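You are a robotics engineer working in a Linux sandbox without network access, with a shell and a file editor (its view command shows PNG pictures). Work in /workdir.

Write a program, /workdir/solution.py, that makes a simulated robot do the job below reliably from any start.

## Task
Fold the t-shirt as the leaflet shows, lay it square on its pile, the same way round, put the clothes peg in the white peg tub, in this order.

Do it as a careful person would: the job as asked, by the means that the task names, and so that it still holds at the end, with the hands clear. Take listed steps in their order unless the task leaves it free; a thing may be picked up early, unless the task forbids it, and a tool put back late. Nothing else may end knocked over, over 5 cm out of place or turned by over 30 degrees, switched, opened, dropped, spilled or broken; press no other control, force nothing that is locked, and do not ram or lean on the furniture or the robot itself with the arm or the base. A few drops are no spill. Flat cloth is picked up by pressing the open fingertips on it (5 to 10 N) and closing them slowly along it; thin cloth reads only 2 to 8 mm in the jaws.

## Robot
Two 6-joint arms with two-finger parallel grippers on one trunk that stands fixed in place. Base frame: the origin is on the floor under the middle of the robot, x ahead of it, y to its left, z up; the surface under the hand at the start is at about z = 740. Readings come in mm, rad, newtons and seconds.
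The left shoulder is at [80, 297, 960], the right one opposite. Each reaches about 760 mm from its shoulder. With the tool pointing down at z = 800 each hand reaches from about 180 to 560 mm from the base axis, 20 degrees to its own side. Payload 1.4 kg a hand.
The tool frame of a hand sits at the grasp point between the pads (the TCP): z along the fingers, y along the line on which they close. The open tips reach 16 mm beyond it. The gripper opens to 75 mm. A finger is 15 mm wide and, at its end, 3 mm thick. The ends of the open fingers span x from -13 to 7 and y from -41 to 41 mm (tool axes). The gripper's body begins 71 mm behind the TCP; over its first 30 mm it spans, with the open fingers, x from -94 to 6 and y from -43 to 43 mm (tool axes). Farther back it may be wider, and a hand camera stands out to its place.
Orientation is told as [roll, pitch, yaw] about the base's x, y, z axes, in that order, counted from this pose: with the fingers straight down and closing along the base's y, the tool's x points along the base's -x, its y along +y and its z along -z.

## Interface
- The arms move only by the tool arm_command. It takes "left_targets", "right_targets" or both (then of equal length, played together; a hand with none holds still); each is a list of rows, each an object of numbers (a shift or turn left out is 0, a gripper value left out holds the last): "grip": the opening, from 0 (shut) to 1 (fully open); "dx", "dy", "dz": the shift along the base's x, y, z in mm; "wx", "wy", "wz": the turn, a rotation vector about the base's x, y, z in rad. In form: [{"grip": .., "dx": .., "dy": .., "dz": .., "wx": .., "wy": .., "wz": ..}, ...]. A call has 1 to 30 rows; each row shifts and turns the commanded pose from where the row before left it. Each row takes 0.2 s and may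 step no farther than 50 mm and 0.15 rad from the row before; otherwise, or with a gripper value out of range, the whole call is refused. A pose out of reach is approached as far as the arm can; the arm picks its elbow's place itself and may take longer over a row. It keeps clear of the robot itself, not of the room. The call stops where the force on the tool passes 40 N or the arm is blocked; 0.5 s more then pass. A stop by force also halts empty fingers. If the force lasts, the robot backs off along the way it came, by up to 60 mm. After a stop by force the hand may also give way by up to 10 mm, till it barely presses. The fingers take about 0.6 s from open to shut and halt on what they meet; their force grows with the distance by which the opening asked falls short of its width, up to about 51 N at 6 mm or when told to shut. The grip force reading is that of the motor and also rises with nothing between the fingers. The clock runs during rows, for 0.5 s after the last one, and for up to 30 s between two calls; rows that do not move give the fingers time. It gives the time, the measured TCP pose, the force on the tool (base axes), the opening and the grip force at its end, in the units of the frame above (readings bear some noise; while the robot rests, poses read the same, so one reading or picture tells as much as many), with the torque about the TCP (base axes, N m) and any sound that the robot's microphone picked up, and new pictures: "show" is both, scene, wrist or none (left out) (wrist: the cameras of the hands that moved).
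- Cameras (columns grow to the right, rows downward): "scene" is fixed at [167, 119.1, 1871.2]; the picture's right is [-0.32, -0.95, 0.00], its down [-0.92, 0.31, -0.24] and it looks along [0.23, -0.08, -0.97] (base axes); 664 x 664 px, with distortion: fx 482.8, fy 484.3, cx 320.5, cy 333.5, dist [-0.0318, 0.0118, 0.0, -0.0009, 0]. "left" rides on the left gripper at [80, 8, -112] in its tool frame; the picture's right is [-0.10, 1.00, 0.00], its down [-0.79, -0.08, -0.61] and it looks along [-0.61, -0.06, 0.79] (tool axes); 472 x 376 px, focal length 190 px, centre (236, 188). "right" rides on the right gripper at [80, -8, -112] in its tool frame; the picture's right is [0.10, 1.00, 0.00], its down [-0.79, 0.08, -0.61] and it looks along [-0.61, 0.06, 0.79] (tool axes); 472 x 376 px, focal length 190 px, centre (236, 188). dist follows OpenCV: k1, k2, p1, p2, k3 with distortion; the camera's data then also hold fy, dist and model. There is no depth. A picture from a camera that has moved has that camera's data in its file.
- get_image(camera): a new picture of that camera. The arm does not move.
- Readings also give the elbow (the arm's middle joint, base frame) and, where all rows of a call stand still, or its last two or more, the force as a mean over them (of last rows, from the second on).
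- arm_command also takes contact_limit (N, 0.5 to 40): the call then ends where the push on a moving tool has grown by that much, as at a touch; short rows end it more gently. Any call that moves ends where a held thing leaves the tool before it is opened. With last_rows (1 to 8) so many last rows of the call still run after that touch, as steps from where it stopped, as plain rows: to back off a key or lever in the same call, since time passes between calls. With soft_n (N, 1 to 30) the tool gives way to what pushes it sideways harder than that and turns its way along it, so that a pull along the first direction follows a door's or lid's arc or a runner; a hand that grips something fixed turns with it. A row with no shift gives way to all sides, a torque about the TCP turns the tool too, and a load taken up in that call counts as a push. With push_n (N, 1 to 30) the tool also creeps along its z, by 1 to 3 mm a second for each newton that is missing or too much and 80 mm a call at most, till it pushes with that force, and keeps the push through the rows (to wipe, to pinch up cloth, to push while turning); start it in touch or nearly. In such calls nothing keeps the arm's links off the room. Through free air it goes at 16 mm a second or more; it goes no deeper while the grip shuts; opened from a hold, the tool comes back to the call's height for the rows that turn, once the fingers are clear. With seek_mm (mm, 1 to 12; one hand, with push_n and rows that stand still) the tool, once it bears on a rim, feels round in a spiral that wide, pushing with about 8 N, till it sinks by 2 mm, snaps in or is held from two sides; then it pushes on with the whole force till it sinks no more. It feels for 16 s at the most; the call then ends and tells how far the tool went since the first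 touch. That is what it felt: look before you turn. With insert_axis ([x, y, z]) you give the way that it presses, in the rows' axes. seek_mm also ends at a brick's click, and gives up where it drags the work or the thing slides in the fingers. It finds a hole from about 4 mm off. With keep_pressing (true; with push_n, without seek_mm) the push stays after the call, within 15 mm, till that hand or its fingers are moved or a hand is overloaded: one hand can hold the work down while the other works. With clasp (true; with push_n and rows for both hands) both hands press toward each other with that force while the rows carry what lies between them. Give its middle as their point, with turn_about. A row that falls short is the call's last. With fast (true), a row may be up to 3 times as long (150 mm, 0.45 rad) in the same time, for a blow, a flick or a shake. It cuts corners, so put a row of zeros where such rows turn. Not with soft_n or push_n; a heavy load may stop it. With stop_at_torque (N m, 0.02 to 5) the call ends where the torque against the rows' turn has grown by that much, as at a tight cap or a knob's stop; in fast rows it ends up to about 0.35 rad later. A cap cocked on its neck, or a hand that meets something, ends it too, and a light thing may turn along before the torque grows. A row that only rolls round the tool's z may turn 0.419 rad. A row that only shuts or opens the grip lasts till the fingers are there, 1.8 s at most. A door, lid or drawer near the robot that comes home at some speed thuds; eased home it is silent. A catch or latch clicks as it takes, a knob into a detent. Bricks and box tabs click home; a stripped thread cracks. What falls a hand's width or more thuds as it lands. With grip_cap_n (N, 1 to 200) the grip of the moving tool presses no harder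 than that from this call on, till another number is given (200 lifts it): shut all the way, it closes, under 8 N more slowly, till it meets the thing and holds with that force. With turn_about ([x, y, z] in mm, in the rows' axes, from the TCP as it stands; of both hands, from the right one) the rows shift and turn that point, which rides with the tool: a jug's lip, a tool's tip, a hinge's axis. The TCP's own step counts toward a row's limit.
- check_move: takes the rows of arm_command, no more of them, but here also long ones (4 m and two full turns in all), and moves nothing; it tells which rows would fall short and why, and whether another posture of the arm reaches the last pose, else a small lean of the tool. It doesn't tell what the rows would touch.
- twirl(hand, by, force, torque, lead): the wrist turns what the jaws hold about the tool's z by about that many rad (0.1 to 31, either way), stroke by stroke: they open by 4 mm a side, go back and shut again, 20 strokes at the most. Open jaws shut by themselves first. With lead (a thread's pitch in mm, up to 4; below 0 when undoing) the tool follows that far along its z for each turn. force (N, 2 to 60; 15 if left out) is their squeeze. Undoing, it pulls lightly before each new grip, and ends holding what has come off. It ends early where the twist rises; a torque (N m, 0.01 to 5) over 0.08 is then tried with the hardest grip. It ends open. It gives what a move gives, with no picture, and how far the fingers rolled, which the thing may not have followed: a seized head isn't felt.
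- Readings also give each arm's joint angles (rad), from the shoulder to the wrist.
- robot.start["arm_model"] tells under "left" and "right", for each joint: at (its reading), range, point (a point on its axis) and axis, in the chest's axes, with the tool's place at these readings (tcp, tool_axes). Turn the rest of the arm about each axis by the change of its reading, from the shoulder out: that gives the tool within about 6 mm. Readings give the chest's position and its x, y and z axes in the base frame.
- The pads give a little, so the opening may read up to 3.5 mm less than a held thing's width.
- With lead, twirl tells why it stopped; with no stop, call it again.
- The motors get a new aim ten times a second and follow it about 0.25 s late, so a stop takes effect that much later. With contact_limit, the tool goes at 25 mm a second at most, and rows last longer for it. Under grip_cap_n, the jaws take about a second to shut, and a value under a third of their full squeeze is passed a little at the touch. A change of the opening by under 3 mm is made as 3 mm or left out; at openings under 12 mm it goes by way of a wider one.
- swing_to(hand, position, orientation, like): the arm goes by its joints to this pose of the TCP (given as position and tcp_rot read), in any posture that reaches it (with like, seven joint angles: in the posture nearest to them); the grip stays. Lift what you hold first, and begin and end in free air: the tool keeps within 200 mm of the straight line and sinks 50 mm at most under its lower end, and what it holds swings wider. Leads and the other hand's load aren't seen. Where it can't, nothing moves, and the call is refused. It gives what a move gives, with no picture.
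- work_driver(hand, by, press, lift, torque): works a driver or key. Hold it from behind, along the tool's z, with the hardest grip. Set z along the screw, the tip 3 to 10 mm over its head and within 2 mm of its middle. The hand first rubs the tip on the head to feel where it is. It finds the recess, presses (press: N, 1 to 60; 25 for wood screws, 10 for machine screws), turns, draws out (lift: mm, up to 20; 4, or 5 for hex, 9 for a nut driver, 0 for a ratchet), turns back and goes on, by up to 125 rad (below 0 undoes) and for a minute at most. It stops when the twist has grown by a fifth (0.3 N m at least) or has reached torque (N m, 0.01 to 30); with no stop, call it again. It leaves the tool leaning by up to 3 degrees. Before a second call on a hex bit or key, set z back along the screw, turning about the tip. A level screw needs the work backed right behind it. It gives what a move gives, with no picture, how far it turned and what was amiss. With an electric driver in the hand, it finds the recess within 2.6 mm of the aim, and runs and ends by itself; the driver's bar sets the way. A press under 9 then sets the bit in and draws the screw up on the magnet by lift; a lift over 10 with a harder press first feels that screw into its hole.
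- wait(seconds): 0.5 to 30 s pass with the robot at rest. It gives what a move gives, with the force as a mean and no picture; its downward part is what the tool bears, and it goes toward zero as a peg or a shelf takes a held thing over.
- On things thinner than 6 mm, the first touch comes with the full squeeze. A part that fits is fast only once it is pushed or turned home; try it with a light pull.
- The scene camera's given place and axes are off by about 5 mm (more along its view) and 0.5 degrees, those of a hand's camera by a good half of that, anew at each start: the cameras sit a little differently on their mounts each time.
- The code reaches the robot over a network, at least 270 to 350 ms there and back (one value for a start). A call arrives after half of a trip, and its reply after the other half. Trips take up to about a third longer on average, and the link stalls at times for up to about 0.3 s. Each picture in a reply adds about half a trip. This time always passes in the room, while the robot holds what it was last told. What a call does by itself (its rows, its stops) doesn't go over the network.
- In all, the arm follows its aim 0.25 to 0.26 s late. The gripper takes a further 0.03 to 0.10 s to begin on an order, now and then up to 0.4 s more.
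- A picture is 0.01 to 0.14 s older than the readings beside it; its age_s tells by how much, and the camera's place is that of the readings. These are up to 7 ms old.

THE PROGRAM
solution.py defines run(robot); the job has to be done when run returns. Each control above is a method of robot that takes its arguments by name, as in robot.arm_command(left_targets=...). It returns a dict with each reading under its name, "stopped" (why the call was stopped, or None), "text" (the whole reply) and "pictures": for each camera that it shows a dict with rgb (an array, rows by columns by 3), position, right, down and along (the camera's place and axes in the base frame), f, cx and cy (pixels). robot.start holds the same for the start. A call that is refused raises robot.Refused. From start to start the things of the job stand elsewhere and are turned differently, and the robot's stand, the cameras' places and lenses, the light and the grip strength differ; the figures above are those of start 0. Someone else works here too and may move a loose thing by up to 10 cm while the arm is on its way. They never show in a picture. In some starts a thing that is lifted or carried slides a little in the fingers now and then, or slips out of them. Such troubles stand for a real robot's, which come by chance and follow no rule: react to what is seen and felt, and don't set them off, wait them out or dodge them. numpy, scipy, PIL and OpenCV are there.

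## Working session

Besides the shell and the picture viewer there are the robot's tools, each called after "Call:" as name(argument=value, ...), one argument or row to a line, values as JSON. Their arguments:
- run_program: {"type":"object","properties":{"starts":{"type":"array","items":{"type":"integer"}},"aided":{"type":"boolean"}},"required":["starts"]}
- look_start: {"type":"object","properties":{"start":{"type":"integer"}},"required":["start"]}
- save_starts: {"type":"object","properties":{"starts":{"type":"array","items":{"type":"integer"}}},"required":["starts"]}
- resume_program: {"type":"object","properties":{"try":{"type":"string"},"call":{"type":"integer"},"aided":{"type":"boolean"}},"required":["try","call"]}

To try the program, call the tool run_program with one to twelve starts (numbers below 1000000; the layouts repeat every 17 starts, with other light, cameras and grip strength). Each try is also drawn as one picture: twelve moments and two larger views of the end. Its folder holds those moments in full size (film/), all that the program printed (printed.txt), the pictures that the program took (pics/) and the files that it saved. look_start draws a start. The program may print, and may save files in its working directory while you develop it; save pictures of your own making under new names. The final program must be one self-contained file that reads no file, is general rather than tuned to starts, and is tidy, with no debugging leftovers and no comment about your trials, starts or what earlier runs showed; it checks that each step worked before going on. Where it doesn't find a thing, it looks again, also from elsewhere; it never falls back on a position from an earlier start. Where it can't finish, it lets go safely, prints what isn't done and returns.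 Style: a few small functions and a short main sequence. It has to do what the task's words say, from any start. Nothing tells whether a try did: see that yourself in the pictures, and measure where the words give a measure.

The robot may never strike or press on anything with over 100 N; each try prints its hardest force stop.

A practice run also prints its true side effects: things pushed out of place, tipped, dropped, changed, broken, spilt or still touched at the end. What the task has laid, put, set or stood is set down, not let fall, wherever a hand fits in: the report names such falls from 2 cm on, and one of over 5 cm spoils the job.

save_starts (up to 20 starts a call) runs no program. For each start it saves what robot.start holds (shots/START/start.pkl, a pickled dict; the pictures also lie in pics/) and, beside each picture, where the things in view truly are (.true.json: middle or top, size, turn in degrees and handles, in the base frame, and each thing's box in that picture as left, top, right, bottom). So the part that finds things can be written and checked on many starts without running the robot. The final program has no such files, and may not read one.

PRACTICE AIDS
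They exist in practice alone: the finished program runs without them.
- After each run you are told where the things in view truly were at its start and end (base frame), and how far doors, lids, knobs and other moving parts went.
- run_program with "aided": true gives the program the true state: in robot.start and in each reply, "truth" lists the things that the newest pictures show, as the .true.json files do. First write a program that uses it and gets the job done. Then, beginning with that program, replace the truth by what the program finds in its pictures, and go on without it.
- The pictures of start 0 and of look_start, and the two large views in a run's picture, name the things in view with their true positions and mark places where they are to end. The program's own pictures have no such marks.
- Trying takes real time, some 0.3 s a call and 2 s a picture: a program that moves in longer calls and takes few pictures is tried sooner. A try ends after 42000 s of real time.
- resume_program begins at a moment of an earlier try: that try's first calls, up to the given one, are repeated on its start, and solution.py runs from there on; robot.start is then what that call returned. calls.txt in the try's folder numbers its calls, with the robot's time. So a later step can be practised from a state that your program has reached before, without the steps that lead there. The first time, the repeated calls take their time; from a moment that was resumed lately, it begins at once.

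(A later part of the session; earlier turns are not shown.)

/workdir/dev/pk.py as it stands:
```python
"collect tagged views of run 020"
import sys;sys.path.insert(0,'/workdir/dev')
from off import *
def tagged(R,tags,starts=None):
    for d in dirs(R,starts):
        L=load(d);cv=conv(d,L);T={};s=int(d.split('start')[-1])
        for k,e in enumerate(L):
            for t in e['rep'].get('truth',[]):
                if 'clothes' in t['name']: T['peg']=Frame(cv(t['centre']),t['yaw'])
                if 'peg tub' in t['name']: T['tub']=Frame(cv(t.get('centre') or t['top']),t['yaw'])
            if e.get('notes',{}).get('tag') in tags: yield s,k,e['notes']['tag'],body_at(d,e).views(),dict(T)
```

```bash
cd /workdir && cat src/a_core.py src/b_cloth.py
```

```text
"""Fold the t-shirt as the leaflet shows, lay it on its pile, put the clothes peg in its tub.

Lengths are in mm, in the base frame.  A place on the flat shirt is (u, v): u from the hem toward
the collar, v from the middle toward the robot's left.
"""
from collections import namedtuple

import cv2
import numpy as np
from scipy.spatial import cKDTree
from scipy.spatial.transform import Rotation

TABLE = 740.0
CLOTH = TABLE + 2
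PILE = TABLE + 41
UP = np.array([0.0, 0.0, 1.0])
WOOD = np.array([200.0, 168, 118])                         # colour of the table in plain light

HALF_SHIRT = np.array([(0, 0), (0, 182), (293, 183), (277, 219), (376, 281), (386, 271), (444, 174),
                       (454, 153), (482, 79), (489, 66), (499, 57), (490, 45), (484, 29), (481, 0)], float)
SHIRT = np.r_[HALF_SHIRT, HALF_SHIRT[-2::-1] * [1, -1]]
SLEEVE = np.r_[HALF_SHIRT[2:6], [(420, 214)]]
NECK = np.r_[[(474, 100)], SHIRT[8:19], [(474, -100)]]
WIDTH = 186.0                                              # with the sides in
PILE_SIZE = np.array([222.0, 201.0])
PILE_PRINT = np.array([-40.0, 3.0])                        # place of the print on the pile
LAID_PRINT = -22.0                                         # its u on the shirt that lies square on top
NEAREST = {'left': 194, 'right': 208}                      # x to which the fingertips may come over the pile
UPRIGHT = {'left': 208, 'right': 228}                      # x to which an upright hand can come there
FOLD_TILT = {'left': -8, 'right': 40}
HANDOVER = (410, 10)                                       # where the peg changes hands

JOINTS = [0, 1, 3, 4, 5, 6]
# How far each joint trails its order, going backward and going forward.
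LAG = np.radians([[-0.4, -1.4, -0.85, -0.8, -0.75, -0.85], [0.4, 1.25, 0.6, 0.75, 0.7, 0.8]])
STIFFNESS = np.array([80.0, 80, 80, 40, 10, 10])           # N m per rad
# Spread of what the readings get wrong: joint angles, arm base, tool, camera mount.
ARM_SPREAD = np.r_[np.radians([0.6, 1, 1.5, 3, 1.5, 2.5]), [12] * 3, [5] * 3, [0.006] * 3]
SCENE_SPREAD = np.r_[[8] * 3, [0.01] * 3]

Goal = namedtuple('Goal', 'tip axes grip push', defaults=(None, None, None, 0.0))


class Trouble(Exception):
    """A step that did not work and could not be put right."""


# ---------------------------------------------------------------- geometry

def turn(vector):
    return Rotation.from_rotvec(vector).as_matrix()


def turn_between(axes, wanted):
    return Rotation.from_matrix(wanted @ axes.T).as_rotvec()


def hand_axes(heading, tilt, lean=0.0):
    """Tool axes for a heading about z, with the fingers tilted toward it and leaned to its left, in degrees."""
    return Rotation.from_euler('ZXY', [heading, lean, -tilt], degrees=True).as_matrix() * [-1, 1, -1]


def unit(degrees):
    return np.array([np.cos(np.radians(degrees)), np.sin(np.radians(degrees))])


def bearing(vector):
    return np.degrees(np.arctan2(vector[1], vector[0]))


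def at(place, height):
    return np.array([place[0], place[1], height], float)


class Frame:
    """A place and a heading on the table."""

    def __init__(self, origin, heading):
        self.origin, self.heading = np.array(origin[:2], float), heading
        self.axes = np.array([unit(heading), unit(heading + 90)])

    def world(self, local):
        return self.origin + np.asarray(local, float) @ self.axes

    def local(self, world):
        return (np.asarray(world, float)[..., :2] - self.origin) @ self.axes.T


# ---------------------------------------------------------------- arms

class Arm:
    """Kinematics of one arm, with its reading errors and joint friction made up for."""

    def __init__(self, name, start):
        model, chest = start['arm_model'][name], np.array(start['chest position'])
        self.name, self.side = name, 1 if name == 'left' else -1
        self.zero = np.array(model['at'])[JOINTS]
        self.low, self.high = np.array(model['range'])[JOINTS].T + [[0.07], [-0.07]]
        self.low[[2, 4]], self.high[[2, 4]] = (0.4, 0.35), (2.9, 2.8)
        self.points = np.array(model['point'])[JOINTS] + chest
        self.hinges = np.array(model['axis'])[JOINTS]
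        self.hinges /= np.linalg.norm(self.hinges, axis=1)[:, None]
        self.tcp = np.array(model['tcp']) + chest
        self.tool = Rotation.from_matrix(np.array(model['tool_axes']).T).as_matrix()
        self.base = self.points[0, :2]
        self.error, self.height_error = np.zeros(len(ARM_SPREAD)), 0.0
        self.grip = 1.0
        self.read(start)
        self.restart(False)

    def chain(self, q):
        """The TCP and tool axes as they would be read, and each joint's point and axis."""
        axes, shift, points, hinges = np.eye(3), np.zeros(3), [], []
        for point, hinge, step in zip(self.points, self.hinges, turn(self.hinges * (q - self.zero)[:, None])):
            points.append(axes @ point + shift)
            hinges.append(axes @ hinge)
            shift, axes = shift + axes @ (point - step @ point), axes @ step
        return axes @ self.tcp + shift, axes @ self.tool, np.array(points), np.array(hinges)

    def true_pose(self, q):
        """Where the lowest point between the fingertips truly is, the tool axes, and their Jacobian."""
        tcp, axes, points, hinges = self.chain(q + self.error[:6])
        tip = tcp + axes @ (self.error[9:12] + [-3 - 7 * np.tanh(6 * axes[2, 0]), 0, 16])
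        return tip + self.error[6:9] + self.height_error * UP, axes, np.r_[np.cross(hinges, tip - points).T, hinges.T]

    def solve(self, tip, axes, q):
        """Joint angles near q for a true pose, and by how much they miss it."""
        weight = np.array([1, 1, 1, 25, 25, 25.0])
        for _ in range(25):
            now, now_axes, jacobian = self.true_pose(q)
            miss, jacobian = weight * np.r_[tip - now, turn_between(now_axes, axes)], weight[:, None] * jacobian
            for _ in range(3):
                step = np.linalg.solve(jacobian.T @ jacobian + 30 * np.eye(6), jacobian.T @ miss)
                jacobian[:, ((q <= self.low) & (step < 0)) | ((q >= self.high) & (step > 0))] = 0
            if np.abs(step).max() < 3e-4:
                break
            q = np.clip(q + step / max(1, np.abs(step).max() / 0.4), self.low, self.high)
        return q, np.linalg.norm(miss)

    def posture(self, tip, axes):
        """Joint angles for a true pose, wherever the arm is now, and by how much they miss it."""
        q = np.array([-self.side * np.radians(bearing(tip[:2] - self.base)), 0.8, 1.3, 0.9, 1.57, 0])
        q, _ = self.solve(tip, hand_axes(bearing(tip[:2] - self.base), 20), q)
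        first = self.true_pose(q)[1]
        q, _ = self.solve(tip, Rotation.align_vectors([axes[:, 2]], [first[:, 2]])[0].as_matrix() @ first, q)
        return self.solve(tip, axes, q)

    def reaches(self, tip, axes, bend=0.8):
        """Whether the arm takes that pose with its elbow still well bent."""
        q, miss = self.posture(tip, axes)
        return miss < 0.25 and q[2] > bend

    def tilt_for(self, tips, heading, least=0, most=45):
        """The smallest tilt with which the arm reaches all these places."""
        return next((tilt for tilt in np.arange(least, most, 4)
                     if all(self.reaches(tip, hand_axes(heading, tilt)) for tip in tips)), most)

    def read(self, reply):
        self.q = np.array(reply[self.name + '_joint angles'])[JOINTS]
        self.width = reply[self.name + '_gripper_width']
        self.squeeze = reply[self.name + '_gripper_force']
        self.tip, self.axes, _ = self.true_pose(self.q)

    def holds(self, least):
        """Whether the jaws press on something at least that thick."""
        return self.width > least and self.squeeze > 3.5

    def lead(self):
        return self.lag.mean(0) + self.slack * (self.lag[1] - self.lag[0]) / 2

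    def restart(self, leading):
        """Go on from the measured pose, which the order either leads as usual or has been set to."""
        self.lag, self.slack = LAG, self.slack if leading else np.zeros(6)
        self.order, self.aim = self.q + leading * self.lead(), self.q
        self.goal = Goal(self.tip, self.axes, self.grip)

    def next_order(self, goal):
        """The joint order that brings the tool to the goal and presses it down with the goal's push."""
        q, _ = self.solve(goal.tip, goal.axes, self.aim)
        if goal.push:
            q = q - self.true_pose(q)[2][2] * goal.push / 1000 / STIFFNESS
        self.slack = np.clip(self.slack + (q - self.aim) / 0.003, -1, 1)
        self.aim, self.goal = q, goal
        return q + self.lead()

    def learn(self):
        """At rest in free air, what is left between aim and reading goes into the next order."""
        if self.miss() > 25:                               # more than friction: the robot holds another order
            self.lag, self.order, self.aim = LAG, self.q + self.lead(), self.q
        left, edge = self.aim - self.q, np.abs(self.slack) > 0.99
        share = np.where(np.array([[-1], [1]]) * self.slack > 0, 1.0, 0.5)
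        lag = self.lag + edge * share * left
        self.lag = np.clip(lag, LAG - 0.03, LAG + 0.03)
        if self.tip[2] > TABLE + 100:                      # up here nothing can be holding the hand back
            self.order = self.order - (lag - self.lag).mean(0)
        self.lag[1] = np.maximum(self.lag[1], self.lag[0] + 0.004)
        self.slack = np.clip(2 * (self.order - self.q - self.lag.mean(0)) / (self.lag[1] - self.lag[0]), -1, 1)
        self.aim = self.q

    def fits_rows(self, orders):
        poses = [self.chain(q)[:2] for q in orders]
        return all(np.linalg.norm(b[0] - a[0]) < 49 and np.linalg.norm(turn_between(a[1], b[1])) < 0.148
                   for a, b in zip(poses, poses[1:]))

    def miss(self):
        return np.linalg.norm(self.tip - self.goal.tip)


def between(first, last, share):
    """The goal part of the way between two goals."""
    return Goal(first.tip + share * (last.tip - first.tip), turn(share * turn_between(first.axes, last.axes)) @ first.axes,
                first.grip + share * (last.grip - first.grip), first.push + share * (last.push - first.push))


def filled(goal, before):
    return Goal(*(old if new is None else new for new, old in zip(goal, before)))


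class Body:
    """Both arms and the cameras."""

    def __init__(self, robot):
        self.robot = robot
        self.left, self.right = self.arms = Arm('left', robot.start), Arm('right', robot.start)
        self.scene_error = np.zeros(6)
        self.reply = robot.start

    def plan(self, ways, step):
        """Joint orders and grips for each arm, in steps that one row can take."""
        orders = {arm: [(arm.order, arm.grip)] for arm in ways}
        for goals in zip(*ways.values()):
            legs = {arm: (arm.goal, filled(goal, arm.goal)) for arm, goal in zip(ways, goals)}
            count = max(max(np.linalg.norm(b.tip - a.tip), 320 * np.linalg.norm(turn_between(a.axes, b.axes)))
                        for a, b in legs.values()) / step
            for share in np.linspace(0, 1, max(1, int(np.ceil(count))) + 1)[1:]:
                ends = {arm: arm.next_order(between(*leg, share)) for arm, leg in legs.items()}
                parts = next(parts for parts in range(1, 200) if all(
                    arm.fits_rows(np.linspace(orders[arm][-1][0], end, parts + 1)) for arm, end in ends.items()))
                for arm, end in ends.items():
                    orders[arm] += [(q, arm.goal.grip) for q in np.linspace(orders[arm][-1][0], end, parts + 1)[1:]]
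        return orders

    def move(self, ways, step=36.0, show='none', settle=False, **options):
        """Lead the arms through their goals together; tells whether they went all the way."""
        orders = self.plan({arm: way + [Goal()] * 2 * settle for arm, way in ways.items()}, step)
        total = len(next(iter(orders.values()))) - 1
        for first in range(0, total, 30):
            rows = {arm.name + '_targets': rows_for(arm, orders[arm][first:first + 31]) for arm in ways}
            self.reply = self.robot.arm_command(**rows, show=show if first + 30 >= total else 'none', **options)
            for arm in self.arms:
                arm.read(self.reply)
            for arm in ways:
                arm.order, arm.grip = orders[arm][min(first + 30, total)]
            if self.reply['stopped'] or 'out of reach' in self.reply['text']:
                for arm in ways:
                    arm.restart(not self.reply['stopped'])
                return False
        for arm in ways if settle else ():
            arm.learn()
        return True

    def travel(self, goals, clear=TABLE + 130, **options):
        """Lift the hands clear of the table, then swing them to their goals by the joints."""
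        lifted = {arm: at(arm.goal.tip, max(arm.goal.tip[2], clear)) for arm in goals}
        ends = {arm: np.array([arm.solve(lifted[arm], arm.goal.axes, arm.aim)[0], arm.posture(goal.tip, goal.axes)[0]])
                for arm, goal in goals.items()}
        count = 1 + int(max(np.abs(last - first).max() for first, last in ends.values()) / 0.5)
        ways = {}
        for arm, goal in goals.items():
            poses = [arm.true_pose(q) for q in np.linspace(*ends[arm], count + 1)[1:-1]]
            ways[arm] = [Goal(lifted[arm])] + [Goal(at(tip, max(tip[2], clear)), axes) for tip, axes, _ in poses] + [goal]
        return self.move(ways, step=44, **options)

    def nearer(self, place):
        return self.left if place[1] > -20 else self.right

    def views(self):
        """The newest pictures."""
        arms = {arm.name: arm for arm in self.arms}
        return [View(self, picture, arms.get(name)) for name, picture in self.reply['pictures'].items()]


def rows_for(arm, orders):
    poses = [arm.chain(q)[:2] for q, _ in orders]
    names = 'dx', 'dy', 'dz', 'wx', 'wy', 'wz', 'grip'
    return [dict(zip(names, map(float, [*(b[0] - a[0]), *turn_between(a[1], b[1]), np.clip(grip, 0, 1)])))
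            for a, b, (_, grip) in zip(poses, poses[1:], orders[1:])]


# ---------------------------------------------------------------- pictures

class View:
    """One picture, with the place of its camera corrected by the present calibration."""

    def __init__(self, body, picture, arm):
        self.body, self.arm, self.q = body, arm, None if arm is None else arm.q
        self.rgb = cv2.GaussianBlur(np.asarray(picture['rgb'], np.float32), (0, 0), 0.7)
        self.lens = np.array([[picture['f'], 0, picture['cx']], [0, picture.get('fy', picture['f']), picture['cy']], [0, 0, 1.0]])
        self.distortion = np.array(picture.get('dist', np.zeros(5)), float)
        self.told = np.array(picture['position'], float), np.array([picture[k] for k in ('right', 'down', 'along')], float).T
        self.locate()

    def locate(self):
        """Set the camera's place and axes, and how they would move with each calibration value."""
        place, axes = self.told
        if self.arm is None:
            error = self.body.scene_error
< truncated lines 308-401 >
            beside = np.roll(level, (-step[1], -step[0]), (0, 1))
            rows, columns = np.nonzero(border & (level * beside < 0))
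            share = level[rows, columns] / (level - beside)[rows, columns]
            found.append(np.c_[columns, rows] + share[:, None] * step)
        found = np.vstack(found)
        slopes = np.stack(np.gradient(cv2.GaussianBlur(warmth, (0, 0), 1.2))[::-1], -1)[tuple(found.round().astype(int).T[::-1])]
        return found, found + slopes / (np.linalg.norm(slopes, axis=1, keepdims=True) + 1e-6)

    def on_ground(self, pixels, beyond, height):
        """Outline pixels as places at that height, with their outward normals."""
        places = self.ground(pixels, height)
        along = self.ground(pixels + (beyond - pixels) @ [[0, 1], [-1, 0]], height) - places
        normals = along @ [[0, 1], [-1, 0]]
        return places, normals / (np.linalg.norm(normals, axis=1, keepdims=True) + 1e-9)


def grid(xs, ys, height):
    return np.stack(np.meshgrid(xs, ys, [float(height)], indexing='ij'), -1)[:, :, 0]


def border_points(polygon):
    """Points every mm along a polygon that runs clockwise, with their outward normals."""
    points, normals = [], []
    for a, b in zip(polygon, polygon[1:]):
        count = int(np.linalg.norm(b - a))
        points.append(np.linspace(a, b, count, endpoint=False))
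        normals.append(np.tile(unit(bearing(b - a) + 90), (count, 1)))
    return np.vstack(points), np.vstack(normals)


def box(length, width):
    return np.array([(-1, -1), (-1, 1), (1, 1), (1, -1)]) * [length / 2, width / 2]


def spot(views, votes, polygon, headings, xs, ys, heights=(CLOTH,), cell=5.0):
    """The frame in which a shape has most votes within it and fewest around it, and its score from -1 to 1."""
    reach = cell * int(np.abs(polygon).max() * 1.3 / cell + 4)
    xs, ys = np.arange(xs[0] - reach, xs[1] + reach, cell), np.arange(ys[0] - reach, ys[1] + reach, cell)
    maps = [np.min([view.sample(votes(view), grid(xs, ys, height)) for height in heights], axis=0) for view in views]
    tally = sum(maps) / np.maximum(sum(np.abs(one) for one in maps), 1)
    best = []
    for heading in headings:
        shape = np.zeros((int(2 * reach / cell) + 1,) * 2, np.uint8)
        cv2.fillPoly(shape, [(Frame((reach, reach), heading).world(polygon)[:, ::-1] / cell).round().astype(np.int32)], 1)
        ring = cv2.dilate(shape, np.ones((int(30 / cell) | 1,) * 2, np.uint8)) - shape
        score = cv2.matchTemplate(tally, np.float32(0.65 * shape / shape.sum() - 0.35 * ring / ring.sum()), cv2.TM_CCORR)
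        row, column = np.unravel_index(score.argmax(), score.shape)
        best.append((score.max(), xs[row] + reach, ys[column] + reach, heading))
    score, x, y, heading = max(best)
    return Frame((x, y), heading), score


def calibrate(body, views, shirt, reaches):
    """Fit the arms' and cameras' errors and the shirt's place, so that all pictures show its outline there."""
    points, normals = border_points(SHIRT)
    outlines = [[part[::max(1, len(part) // 600)] for part in view.outline()] for view in views]
    slots = {body.left: slice(3, 18), body.right: slice(18, 33), None: slice(33, 39)}
    spread = np.r_[100, 100, 0.2, ARM_SPREAD, ARM_SPREAD, SCENE_SPREAD]
    for reach in reaches:
        tree = cKDTree(np.c_[points, 3 * reach * normals])
        values = np.r_[0, 0, 0, body.left.error, body.right.error, body.scene_error]
        matrix, vector, matched = np.diag(spread ** -2), -values / spread ** 2, []
        for view, (pixels, beyond) in zip(views, outlines):
            view.locate()
            if not len(pixels):
                matched.append(0)
                continue
            places, facing = view.on_ground(pixels, beyond, CLOTH)
            far, nearest = tree.query(np.c_[shirt.local(places), 3 * reach * facing @ shirt.axes.T])
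            normal, lever = normals[nearest] @ shirt.axes, points[nearest] @ shirt.axes
            sight = np.c_[places, np.full(len(places), CLOTH)] - view.place
            pull = np.c_[normal, -(normal * sight[:, :2]).sum(1) / sight[:, 2]]
            rows = np.zeros((len(places), len(values)))
            rows[:, :3] = -np.c_[normal, lever[:, 0] * normal[:, 1] - lever[:, 1] * normal[:, 0]]
            rows[:, slots[view.arm]] = np.c_[pull, np.cross(sight, pull)] @ view.moves
            blur = np.linalg.norm(sight, axis=1) * np.linalg.norm(pull, axis=1) / view.lens[0, 0]
            weight = (1 + (far / reach) ** 2) ** -2 / (4 * blur ** 2 + reach ** 2)
            matrix += rows.T @ (rows * weight[:, None])
            vector -= rows.T @ (weight * ((places - shirt.origin - lever) * normal).sum(1))
            matched.append(int((far < 4).sum()))
        values += np.linalg.solve(matrix, vector)
        shirt = Frame(shirt.origin + values[:2], shirt.heading + np.degrees(values[2]))
        body.left.error, body.right.error, body.scene_error = (values[slot] for slot in slots.values())
    for view in views:
        view.locate()
    for arm in body.arms:
        arm.tip, arm.axes, _ = arm.true_pose(arm.q)
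        arm.goal = Goal(arm.tip, arm.axes, arm.grip)
    return shirt, matched


# ---------------------------------------------------------------- looking

def rest_goal(arm):
    return Goal(np.array([250.0, arm.side * 470, 1000]), hand_axes(arm.side * 25, 0))


def put_aside(body, *arms):
    """Take these hands to their rest.  If the way is barred, the other hand goes to its own rest first."""
    goals = {arm: rest_goal(arm) for arm in arms if np.linalg.norm(arm.tip - rest_goal(arm).tip) > 30}
    if goals and not body.travel(goals, TABLE + 160):
        for arm in sorted(body.arms, key=lambda arm: arm in goals):
            body.travel({arm: rest_goal(arm)}, TABLE + 160)


def take_turn(body, place):
    """The hand that is nearer to a place, with the other one out of its way."""
    arm = body.nearer(place)
    put_aside(body, *(other for other in body.arms if other is not arm))
    return arm


def look(body, spots):
    """Pictures from the hands' cameras.  spots gives each hand a place for its tips, a heading and the least tilt."""
    body.travel({arm: Goal(tip, hand_axes(heading, arm.tilt_for([tip], heading, tilt)), float(arm.grip > 0))
                 for arm, (tip, heading, tilt) in spots.items()}, show='wrist', settle=True)
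    return body.views()


def look_at(body, frame, u, v=135, height=210, tilt=-8, heading=0):
    """Pictures from both hands, held on either side of a frame's middle line."""
    return look(body, {arm: (at(frame.world((u, arm.side * v)), TABLE + height), arm.side * heading, tilt) for arm in body.arms})


def look_down(body, place, height=250):
    """A picture from the nearer hand, held over a place."""
    arm = take_turn(body, place)
    return look(body, {arm: (at(place, TABLE + height), bearing(place - arm.base) / 2, -8)})


def short_of(body, place):
    """Where the nearer hand has a place in the middle of its picture."""
    way = place - body.nearer(place).base
    return place - np.clip(np.linalg.norm(way) - 150, 50, 125) * unit(bearing(way))


def search(body, what, find, places):
    """Look down on one place after another, till find makes the thing out in the picture."""
    for place in places:
        found = find(look_down(body, np.array(place, float)))
        if found is not None:
            return found
    raise Trouble(what + ' was not found')


def survey(body):
    """Find the flat shirt and calibrate both arms on its outline."""
    views = body.views()
    for x in 300, 400, 230, None:
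        shirt, score = spot(views, View.cloth_votes, SHIRT, (0, -8, 8), (110, 350), (-330, 330))
        if score > 0.5:
            break
        if x is None:
            raise Trouble('the flat t-shirt was not found')
        views += look_at(body, Frame((x, 0), 0), 0, 170, 300)
    shirt, _ = calibrate(body, views, shirt, [40, 30, 25, 20, 15, 10, 7, 5, 3])
    for place in (225, 160, 210, 10, -10), (160, 190, 160, 15, -60), (100, 180, 150, -25, 0), (280, 220, 200, -5, 20), (350, 150, 140, 30, -10):
        views += look_at(body, shirt, *place)
        shirt, matched = calibrate(body, views, shirt, [15, 10, 6, 4, 3, 2, 2])
    if sum(matched) < 1000:
        raise Trouble('the t-shirt does not lie flat')
    return shirt


def outline_of(views, thickness=0.0, level=CLOTH):
    """Places on the outline of cloth that thick with their outward normals, from steep enough lines of sight."""
    places, normals = [np.zeros((0, 2))], [np.zeros((0, 2))]
    for view in views:
        pixels, beyond = view.outline()
        if len(pixels):
            found, facing = view.on_ground(pixels, beyond, level + thickness / 4)
            sight = (found - view.place[:2]) / (view.place[2] - level)
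            hidden = thickness * np.maximum((sight * facing).sum(1), 0)
            keep = (np.linalg.norm(sight, axis=1) < 1.7) & (hidden < 10)
            places.append((found - facing * hidden[:, None])[keep])
            normals.append(facing[keep])
    return np.vstack(places), np.vstack(normals)


def refit(frame, polygon, outline, reaches=(35, 25, 18, 12, 8, 5, 3, 3)):
    """Shift and turn a frame till the polygon lies on the outline; also the share of it that was seen."""
    (points, normals), (places, facing) = border_points(polygon), outline
    if not len(places):
        return frame, 0.0
    middle = points.mean(0)
    for reach in reaches:
        tree = cKDTree(np.c_[places, 3 * reach * facing])
        lever, normal, pivot = (points - middle) @ frame.axes, normals @ frame.axes, frame.world(middle)
        far, nearest = tree.query(np.c_[pivot + lever, 3 * reach * normal])
        rows = np.c_[normal, lever[:, 0] * normal[:, 1] - lever[:, 1] * normal[:, 0]]
        weighted = rows.T * (1 + (far / reach) ** 2) ** -2
        change = np.linalg.solve(weighted @ rows + np.diag([1, 1, 3e4]), weighted @ ((places[nearest] - pivot - lever) * normal).sum(1))
        heading = frame.heading + np.degrees(change[2])
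        frame = Frame(Frame(pivot + change[:2], heading).world(-middle), heading)
    return frame, np.mean(cKDTree(places).query(frame.world(points))[0] < 5)


def fit_box(frame, size, outline):
    """The rectangle, near the given one, along which the outline runs: its frame in the middle, its size, and the share seen of its near end and sides."""
    size = np.array(size, float)
    for reach in 70, 45, 30, 20, 14, 14:
        places, facing = frame.local(outline[0]), outline[1] @ frame.axes.T
        sides, slopes, seen = np.outer(size / 2, [-1, 1]), [], []
        for axis, end in (0, 0), (0, 1), (1, 0), (1, 1):
            along, across = places[:, 1 - axis], places[:, axis]
            near = (facing[:, axis] * (2 * end - 1) > 0.75) & (np.abs(across - sides[axis, end]) < reach)
            bands = np.linspace(-0.44, 0.44, 9) * size[1 - axis]
            marks = np.array([((a + b) / 2, np.median(across[inside])) for a, b in zip(bands, bands[1:])
                              if (inside := near & (along > a) & (along < b)).sum() > 3]).reshape(-1, 2)
            seen.append(len(marks) / 8)
            if len(marks) > 1:
                sides[axis, end] = np.median(marks[:, 1])
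                slopes += [((2 * axis - 1) * (b[1] - a[1]) / (b[0] - a[0])) for i, a in enumerate(marks) for b in marks[i + 1:] if b[0] - a[0] > 70]
        frame = Frame(frame.world(sides.mean(1)), frame.heading + (np.degrees(np.median(slopes)) if slopes else 0))
        size = sides[:, 1] - sides[:, 0]
    return frame, size, min(seen[:1] + seen[2:])


# ---------------------------------------------------------------- handling cloth

def hover(body, aims, level):
    """Bring each hand to its goal from above, correcting on the way, till it is a finger's breadth over the level."""
    body.travel({arm: Goal(at(aim.tip, level + 100), aim.axes, aim.grip) for arm, aim in aims.items()}, level + 100)
    for height in 45, 32, 24, 18:
        body.move({arm: [Goal(at(aim.tip, level + height + lead), aim.axes) for lead in (18, 9, 0)[height < 40:]]
                   for arm, aim in aims.items()}, step=20, settle=True)
        if height < 40 and all(arm.miss() < 2.5 for arm in aims):
            break


def press(body, goals, flat):
    """Press the fingers down gently.  On flat cloth, where they come to rest corrects the height that the pictures gave."""
    for _ in range(4):
        if not body.move({arm: [goal._replace(push=share * goal.push) for share in (0, 0.35, 0.7, 1)] for arm, goal in goals.items()}, step=10):
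            return False
        errors = {arm: flat * (CLOTH - 0.5 - arm.tip[2]) for arm in goals}
        for arm, error in errors.items():
            arm.height_error += error
        if max(errors.values()) < 4:
            break
    return True


def pinch(body, spots, opening, thickness=2.0, flat=False):
    """Pinch up cloth across its edge.  spots gives each hand a place for its inner finger, the way to the edge, and its axes."""
    def closing(arm, share, push):
        place, out, axes = spots[arm]
        return Goal(at(place + (1 - share) * opening / 2 * out, CLOTH + thickness / 6), axes, (1 - share) * opening / 75, push)

    hover(body, {arm: closing(arm, 0, 0) for arm in spots}, CLOTH + thickness / 2)
    done = 0
    for push in 7, 5, 3:
        shares = np.r_[np.linspace(done, 1, 1 + int((1 - done) * opening // 5)), 1, 1]
        if (press(body, {arm: closing(arm, done, push) for arm in spots}, flat and not done)
                and body.move({arm: [closing(arm, share, push) for share in shares] for arm in spots})):
            return
        done = np.clip(1 - max(arm.width for arm in spots) / opening, 0, 1)


def arch(arm, end, axes, peak, count=10):
    """Goals that carry what the hand holds over to the end, like a page."""
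    first, last = Goal(arm.goal.tip, arm.goal.axes, 0.0), Goal(end, axes, 0.0)
    goals = [between(first, last, share) for share in np.linspace(0, 1, count + 1)[1:]]
    rises = [peak * min(1, 2.4 * share, 2.4 * (1 - share)) for share in np.linspace(0, 1, count + 1)[1:]]
    return [Goal(first.tip + 8 * UP)] + [Goal(goal.tip + (rise + 6 * (rise > 0)) * UP, goal.axes) for goal, rise in zip(goals, rises)]


def let_go(body, ways, rake=25.0, opening=30.0, rise=12.0, pose=lambda arm, tip: Goal(tip)):
    """Open the fingers and draw each hand along its way and up, which unrolls the pinched edge."""
    steps = (0, 0, 0), (opening / 4, 0, 0.5), (opening / 2, 1, 1), (opening / 2, 1, 1), ((opening + rake) / 2, rise / 3, 1), (opening / 2 + rake, rise, 1)
    goals = {arm: [pose(arm, arm.goal.tip + at(ahead * way, up))._replace(grip=share * opening / 75) for ahead, up, share in steps]
             for arm, way in ways.items()}
    if not body.move({arm: way + [Goal(way[-1].tip + (80 - rise) * UP)] for arm, way in goals.items()}):
        body.move({arm: [Goal(grip=opening / 75), Goal(arm.tip + 80 * UP)] for arm in ways})
```

```bash
cd /workdir && cat src/d_peg.py src/e_main.py; cat dev/build.py; ls
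```

```text
# ---------------------------------------------------------------- the peg

def peg_in(views, height=TABLE + 9):
    """The frame of the peg, along its length: a slim red patch that is not part of an orange one."""
    xs, ys = np.arange(150, 700, 1.5), np.arange(-600, 660, 1.5)
    for view in views:
        red, fiery = (np.uint8(view.sample(mask, grid(xs, ys, height)) > 0.5) for mask in (view.red(), view.fiery()))
        count, labels = cv2.connectedComponents(cv2.dilate(red, np.ones((7, 7), np.uint8)))
        for label in range(1, count):
            rows, columns = np.nonzero(red * (labels == label))
            if len(rows) > max(150, 0.65 * fiery[labels == label].sum()):
                places = np.c_[xs[rows], ys[columns]]
                peg = Frame(places.mean(0), bearing(np.linalg.eigh(np.cov(places.T))[1][:, 1]))
                low, high = np.percentile(peg.local(places), [1, 99], axis=0)
                if 42 < high[0] - low[0] < 100 and 10 < high[1] - low[1] < 42:
                    return Frame(peg.world(((low[0] + high[0]) / 2, 0)), peg.heading)
    return None


def area_of(frame, length, width, height):
    places = grid(np.arange(-length / 2, length / 2, 3), np.arange(-width / 2, width / 2, 3), height)
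    places[..., :2] = frame.world(places[..., :2])
    return places


def tub_in(views):
    """The frame of the white tub, along its length.  Unlike glare, it has walls that are darker than its floor."""
    shape, heights = box(125, 85), [TABLE + 4, TABLE + 31]
    tub, _ = spot(views, View.white_votes, shape, range(0, 180, 10), (250, 690), (100, 650), heights)
    tub, score = spot(views, View.white_votes, shape, tub.heading + np.arange(-9, 10, 3),
                      tub.origin[0] + np.array([-12, 12]), tub.origin[1] + np.array([-12, 12]), heights, 2.0)
    places = area_of(tub, 125, 85, TABLE + 31)
    light = np.concatenate([view.sample(view.rgb.sum(-1), places)[view.sample(view.white(), places) > 0.5] for view in views])
    return tub if score > 0.52 and np.percentile(light, 8) < 0.8 * np.percentile(light, 92) else None


def white_around(view, peg):
    """Whether the peg lies within the tub, which then shows whichever way one goes from it."""
    rays = peg.world([np.linspace((42, 15) * unit(angle), (85, 50) * unit(angle), 40) for angle in range(0, 360, 10)])
    white = view.sample(view.white(), np.dstack([rays, np.full(rays.shape[:2], TABLE + 9)])) > 0.5
    return white.any(1).mean() > 0.8


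def pose_along(arm, thing, height):
    """The goal over a thing with the jaws across its length, leaning no more than the arm needs to reach it and to keep off the robot."""
    outward = bearing(thing.origin - arm.base)
    off = (thing.heading - outward + 90) % 180 - 90
    sideways = abs(off) > 40
    for slope in np.arange(np.clip(0.35 * (thing.origin[0] - 295), -12 if sideways else -27, 0), 41, 3):
        axes = hand_axes(outward + off, slope * (not sideways), -np.sign(off) * slope * sideways)
        if all(arm.reaches(at(thing.origin, height + above), axes) for above in (0, 60)):
            break
    return Goal(at(thing.origin, height), axes)


def pick_peg(body, peg):
    """Grip the peg with the nearer hand; tells that hand, or None if the peg is not in it."""
    arm = take_turn(body, peg.origin)
    aim = pose_along(arm, peg, TABLE + 4)
    body.travel({arm: Goal(aim.tip + 110 * UP, aim.axes, 0.65)}, show='wrist', settle=True)
    for height, show in (45, 'wrist'), (16, 'none'):
        peg = peg_in(body.views())
        if peg is None or np.linalg.norm(peg.origin - aim.tip[:2]) > 25:
            return None
        aim = pose_along(arm, peg, TABLE + 4)
        body.move({arm: [Goal(aim.tip + (height + 12) * UP, aim.axes), Goal(aim.tip + height * UP)]}, step=20, show=show, settle=True)
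    for _ in range(2):
        body.move({arm: [aim]}, step=8, settle=True)
        if arm.tip[2] < aim.tip[2] + 3:
            break
    body.move({arm: [Goal(grip=0.0)] + [Goal()] * 7}, grip_cap_n=25)
    body.move({arm: [Goal(aim.tip + 50 * UP)]}, step=20)
    if arm.holds(8):
        return arm
    body.move({arm: [Goal(grip=0.65), Goal(aim.tip + 110 * UP)]})
    return None


def bring(body, arm, aim, clear):
    """Carry the peg at the clear height, and look down from just over the aim; tells whether it is still in the hand."""
    body.travel({arm: Goal(at(aim.tip, clear), aim.axes)}, clear, settle=True)
    if arm.holds(8):
        body.move({arm: [Goal(aim.tip + 58 * UP, aim.axes), Goal(aim.tip + 48 * UP)]}, step=20, show='wrist', settle=True)
    if not arm.holds(8):
        body.move({arm: [Goal(grip=1.0)]})
    return arm.grip == 0


def set_down(body, arm, aim):
    """Lower the peg till it rests, let go and back off."""
    body.move({arm: [Goal(aim.tip + 30 * UP, aim.axes), Goal(aim.tip + 16 * UP)]}, step=14, settle=True)
    body.move({arm: [aim, Goal(push=1.0), Goal(push=1.0)]}, step=8)
    body.move({arm: [Goal(None, None, (arm.width + 11) / 75), Goal(), Goal(aim.tip - 45 * aim.axes[:, 2]), Goal(aim.tip + 110 * UP)]}, step=20)


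def put_on_table(body, arm):
    """Set the peg down where both hands reach it."""
    aim = pose_along(arm, Frame(HANDOVER, 0), TABLE + 5)
    if bring(body, arm, aim, TABLE + 70):
        set_down(body, arm, aim)


def find_tub(body):
    """The tub's frame, from close by if what the hand holds does not hide it."""
    tub = search(body, 'the peg tub', tub_in, [(420, 390), (440, 270), (400, 510), (330, 380), (440, 150)])
    close = tub_in(look_down(body, short_of(body, tub.origin), 225))
    return tub if close is None else close


def tub_below(view, tub):
    """Whether white shows where the tub should be, and hardly any table."""
    places = area_of(tub, 101, 67, TABLE + 20)
    white, table = ((view.sample(mask, places) > 0.5).sum() for mask in (view.white(), view.table()))
    return white > 60 and white > 4 * table


def put_in_tub(body, tub):
    """Set the peg down in the tub, once a look from right above shows the tub in its place; tells that place."""
    arm = body.left
    for _ in range(3):
        rim = pose_along(arm, tub, TABLE + 30)
        aim = Goal(at(rim.tip + 22 * rim.axes[:, 2], TABLE + 8), rim.axes)
        if not bring(body, arm, aim, TABLE + 110):
            return tub
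        if tub_below(body.views()[0], tub):
            set_down(body, arm, aim)
            return tub
        tub = find_tub(body)
    raise Trouble('the peg tub does not stay in its place')


def stow_peg(body):
    """Put the peg in the tub, looking for it anew after each move.  The right hand sets it down where the left can take it."""
    places = [(340, -260), (320, -60), (300, -400), (320, 120), (450, 380), (480, -200), (480, 40), (280, 280)]
    tub = find_tub(body)
    for _ in range(8):
        peg = search(body, 'the clothes peg', peg_in, places)
        if white_around(body.views()[0], peg):
            return
        arm = pick_peg(body, peg)
        if arm is body.right:
            put_on_table(body, arm)
        elif arm is body.left:
            tub = put_in_tub(body, tub)
        places.insert(0, short_of(body, (arm or body.nearer(peg.origin)).tip[:2]))
    raise Trouble('the clothes peg could not be put in the tub')


# ---------------------------------------------------------------- the job

def check_laid(body, pile):
    """Look at the pile again, and tell if the shirt does not lie square on it."""
    views = over_pile(body, pile, PILE + 20)
    found = offsets(views[:1], pile) or offsets(views[1:], pile)
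    if found is None:
        raise Trouble('the t-shirt does not lie face up on its pile')
    if np.abs(found[:2]).max() > 22:
        print('Not done: the t-shirt lies on its pile, but not square.')


def finish(body):
    """Set down whatever the hands still hold, let go, and take them clear."""
    for arm in body.arms:
        if arm.holds(12):
            put_on_table(body, arm)
    full = [arm for arm in body.arms if arm.holds(0.8)]
    if full:
        body.move({arm: [Goal(at(arm.tip, (PILE if arm.tip[1] > 180 else TABLE) + 30))] for arm in full}, step=25)
        body.move({arm: [Goal(grip=0.5), Goal(), Goal(arm.tip + 80 * UP)] for arm in full})
    put_aside(body, *body.arms)


def run(robot):
    body = Body(robot)
    left_to_do = ['fold the t-shirt', 'lay it on its pile', 'put the peg in the tub']
    try:
        strip, size = fold_sides(body, survey(body))
        pack, _ = measure_pack(body, fold_hem(body, *make_room(body, strip, size)))
        left_to_do.pop(0)
        pack, size = turn_round(body, pack)
        pile = find_pile(body)
        lay_on_pile(body, pile, *lift_pack(body, pack, size))
        check_laid(body, pile)
        left_to_do.pop(0)
        stow_peg(body)
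    except (Trouble, robot.Refused) as trouble:
        print(f'Not done: {", ".join(left_to_do)} ({trouble}).')
    finish(body)
"build.py [experiment] : writes solution.py from src (+ harness + experiment)"
import sys,glob,pickle,os
s=''.join(open(f).read() for f in sorted(glob.glob('/workdir/src/[a-z]_*.py')))
if len(sys.argv)>1:
    s+=open('/workdir/dev/harness.py').read()
    cams={int(os.path.basename(d)):[round(float(x),1) for x in pickle.load(open(d+'/start.pkl','rb'))['pictures']['scene']['position']] for d in glob.glob('/workdir/shots/*')}
    s+=f'CAMS = {{k: np.array(v) for k, v in {cams}.items()}}\n'+''.join(open(f'/workdir/dev/{a}.py').read() for a in sys.argv[1:])
open('/workdir/solution.py','w').write(s)
dev
pics
runs
shots
solution.py
src
start0
v
```

```bash
cd /workdir && cat dev/pa.py dev/st.py dev/so.py dev/fin.py; ls runs | tail -30; python dev/so.py 031 2>&1 | grep -v "WARN\|Warn\|nanm"
```

```text
"pa.py R: the packs from above"
import sys;sys.path.insert(0,'/workdir/dev')
from pk import *
ims=[]
for d in dirs(sys.argv[1],eval(sys.argv[2]) if len(sys.argv)>2 else None):
    L=load(d);K=[k for k,e in enumerate(L) if 'pack' in e.get('notes',{})]
    if not K: continue
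    k=K[0];fr=Frame(*L[k]['notes']['pack'][:2])
    parts=[]
    for kk,ur in (k,(20,150)),(k-1,(-150,20)):
        vs=body_at(d,L[kk]).views()
        a=top(vs[0],fr,ur,(-130,130),1.0,CLOTH+12);b=top(vs[1],fr,ur,(-130,130),1.0,CLOTH+12)
        if vs[0].arm.name=='right':a,b=b,a
        a[:,130:]=b[:,130:];parts.append(a)
    im=np.vstack(parts);im=np.clip((im.astype(float)/255)**0.8*255,0,255).astype(np.uint8)
    cv2.rectangle(im,(30,25),(230,275),(0,0,255))
    cv2.putText(im,d.split('start')[-1],(3,18),0,.6,(0,0,255),2);ims.append(im)
sheet(ims,5)
"st.py R: the strips from above"
import sys;sys.path.insert(0,'/workdir/dev')
from pk import *
ims=[]
for d in dirs(sys.argv[1],eval(sys.argv[2]) if len(sys.argv)>2 else None):
    L=load(d);K=[k for k,e in enumerate(L) if 'strip' in e.get('notes',{})]
    if not K: continue
    k=K[0];fr=Frame(*L[k]['notes']['strip'][:2])
    parts=[]
    for kk,ur in (k-1,(20,270)),(k,(-260,20)):
        vs=body_at(d,L[kk]).views()
        a=top(vs[0],fr,ur,(-130,130),1.0,CLOTH+8);b=top(vs[1],fr,ur,(-130,130),1.0,CLOTH+8)
        if vs[0].arm.name=='right':a,b=b,a
        a[:,130:]=b[:,130:];parts.append(a)
    im=np.vstack(parts);im=np.clip((im.astype(float)/255)**0.8*255,0,255).astype(np.uint8)
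    for x in 30,230: cv2.line(im,(x,0),(x,530),(0,0,255))
    cv2.putText(im,d.split('start')[-1],(3,18),0,.6,(0,0,255),2);ims.append(im)
sheet(ims,5)
"so.py R: side profiles of the laid shirts"
import sys;sys.path.insert(0,'/workdir/dev')
from pk import *
US = np.arange(-105, 106, 15)
def prof(views, fr):
    p, n = outline_of(views, 10, PILE + 4); p = fr.local(p); n = n @ fr.axes.T
    return np.array([[np.median(s * p[m, 1]) if (m := (s * n[:, 1] > .6) & (abs(p[:, 0] - u) < 8) & (abs(s * p[:, 1] - 105) < 45)).sum() > 2 else np.nan for u in US] for s in (1, -1)])
for R in sys.argv[1:]:
  A=[]
  for d in dirs(R):
    L=load(d);N=lambda t:[k for k,e in enumerate(L) if t in e.get('notes',{})]
    K=[k for k in N('offsets') if L[k]['who']=='travel']
    if not K: continue
    k=K[0];z=prof([v for e in L[k-1:k+1] for v in body_at(d,e).views()],Frame(*L[N('pilefit')[0]]['notes']['pilefit'][:2]));A.append(z)
    print(d[-4:],'lays',len(N('offsets'))-1,'median',np.nanmedian(z,1).round(),'max',np.nanmax(z,1).round(),'out',(np.nanmax(z,1)-np.nanmedian(z,1)).round(),'at',US[np.nanargmax(z,1)],'near',z[:,1].round())
  print(np.nanmean(A,0).round())
"fin.py R: the laid shirts from above (check_laid views) with the pile's true box"
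import sys;sys.path.insert(0,'/workdir/dev')
from pk import *
ims=[]
for d in dirs(sys.argv[1],eval(sys.argv[2]) if len(sys.argv)>2 else None):
    L=load(d);K=[k for k,e in enumerate(L) if 'offsets' in e.get('notes',{}) and e['who']=='travel'];F=[e['notes']['pilefit'] for e in L if 'pilefit' in e.get('notes',{})]
    if not K: continue
    pile=Frame(*F[0][:2])
    for k in K[0]-1,K[0]:
        v=body_at(d,L[k]).views()[0];im=top(v,pile,(-160,160),(-150,150),1.0,PILE+15)
        cv2.rectangle(im,(150-107,160-122),(150+107,160+122),(0,0,255));cv2.putText(im,d.split('start')[-1],(3,18),0,.6,(0,0,255),2);ims.append(im)
sheet(ims,6)
025_start1013
025_start1016
025_start1017
025_start1018
027_start1010
028_start1010
030_start1003
030_start1004
030_start1005
030_start1006
030_start1007
030_start1008
030_start1009
030_start1010
030_start1013
030_start1016
030_start1017
030_start1018
031_start2007
031_start2008
031_start2009
031_start2012
031_start2013
031_start2014
031_start2015
031_start2017
031_start2018
031_start2019
031_start2020
031_start2022
2007 lays 2 median [107. 106.] max [110. 112.] out [3. 6.] at [45 30] near [102. 102.]
2008 lays 1 median [ 93. 106.] max [ 96. 111.] out [3. 6.] at [45 45] near [ 94. 104.]
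2009 lays 1 median [ 90. 106.] max [ 93. 118.] out [ 3. 11.] at [45 45] near [ 89. 102.]
2012 lays 1 median [ 94. 102.] max [102. 113.] out [ 8. 10.] at [45 45] near [ 94. 102.]
2013 lays 1 median [104.  98.] max [106. 106.] out [2. 8.] at [ 0 60] near [102.  95.]
2014 lays 1 median [106.  99.] max [114. 104.] out [8. 5.] at [60 60] near [96. 98.]
2015 lays 1 median [ 95. 103.] max [ 99. 108.] out [4. 5.] at [-90  90] near [ 99. 101.]
2017 lays 1 median [102.  99.] max [125. 105.] out [23.  6.] at [45 75] near [98. 98.]
2018 lays 1 median [98. 95.] max [100.  96.] out [2. 1.] at [-75  15] near [99. 92.]
2019 lays 1 median [ 91. 108.] max [ 98. 116.] out [7. 7.] at [-105   60] near [ 94. 101.]
2020 lays 1 median [108. 110.] max [117. 113.] out [9. 4.] at [60 75] near [ 92. 102.]
2022 lays 2 median [104. 103.] max [112. 108.] out [8. 5.] at [45 75] near [99. 99.]
[[ 95.  97.  97.  97.  98.  99. 100. 101. 103. 104. 105. 104. 103.  90.  87.]
 [ 99. 100. 100. 100. 101. 102. 103. 105. 106. 107. 108. 108. 106. 104.  99.]]
```

```bash
cd /workdir && python dev/st.py 031 2>&1 | grep -v "WARN\|Warn\|nanm"; cp v/a.png v/st031.png; python dev/pa.py 031 2>&1 | grep -v "WARN\|Warn\|nanm"; cp v/a.png v/pa031.png; grep -n -i "blocked" runs/031_start2020/printed.txt runs/031_start2020/calls.txt | cut -c1-250
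```

```text
(no output)
```

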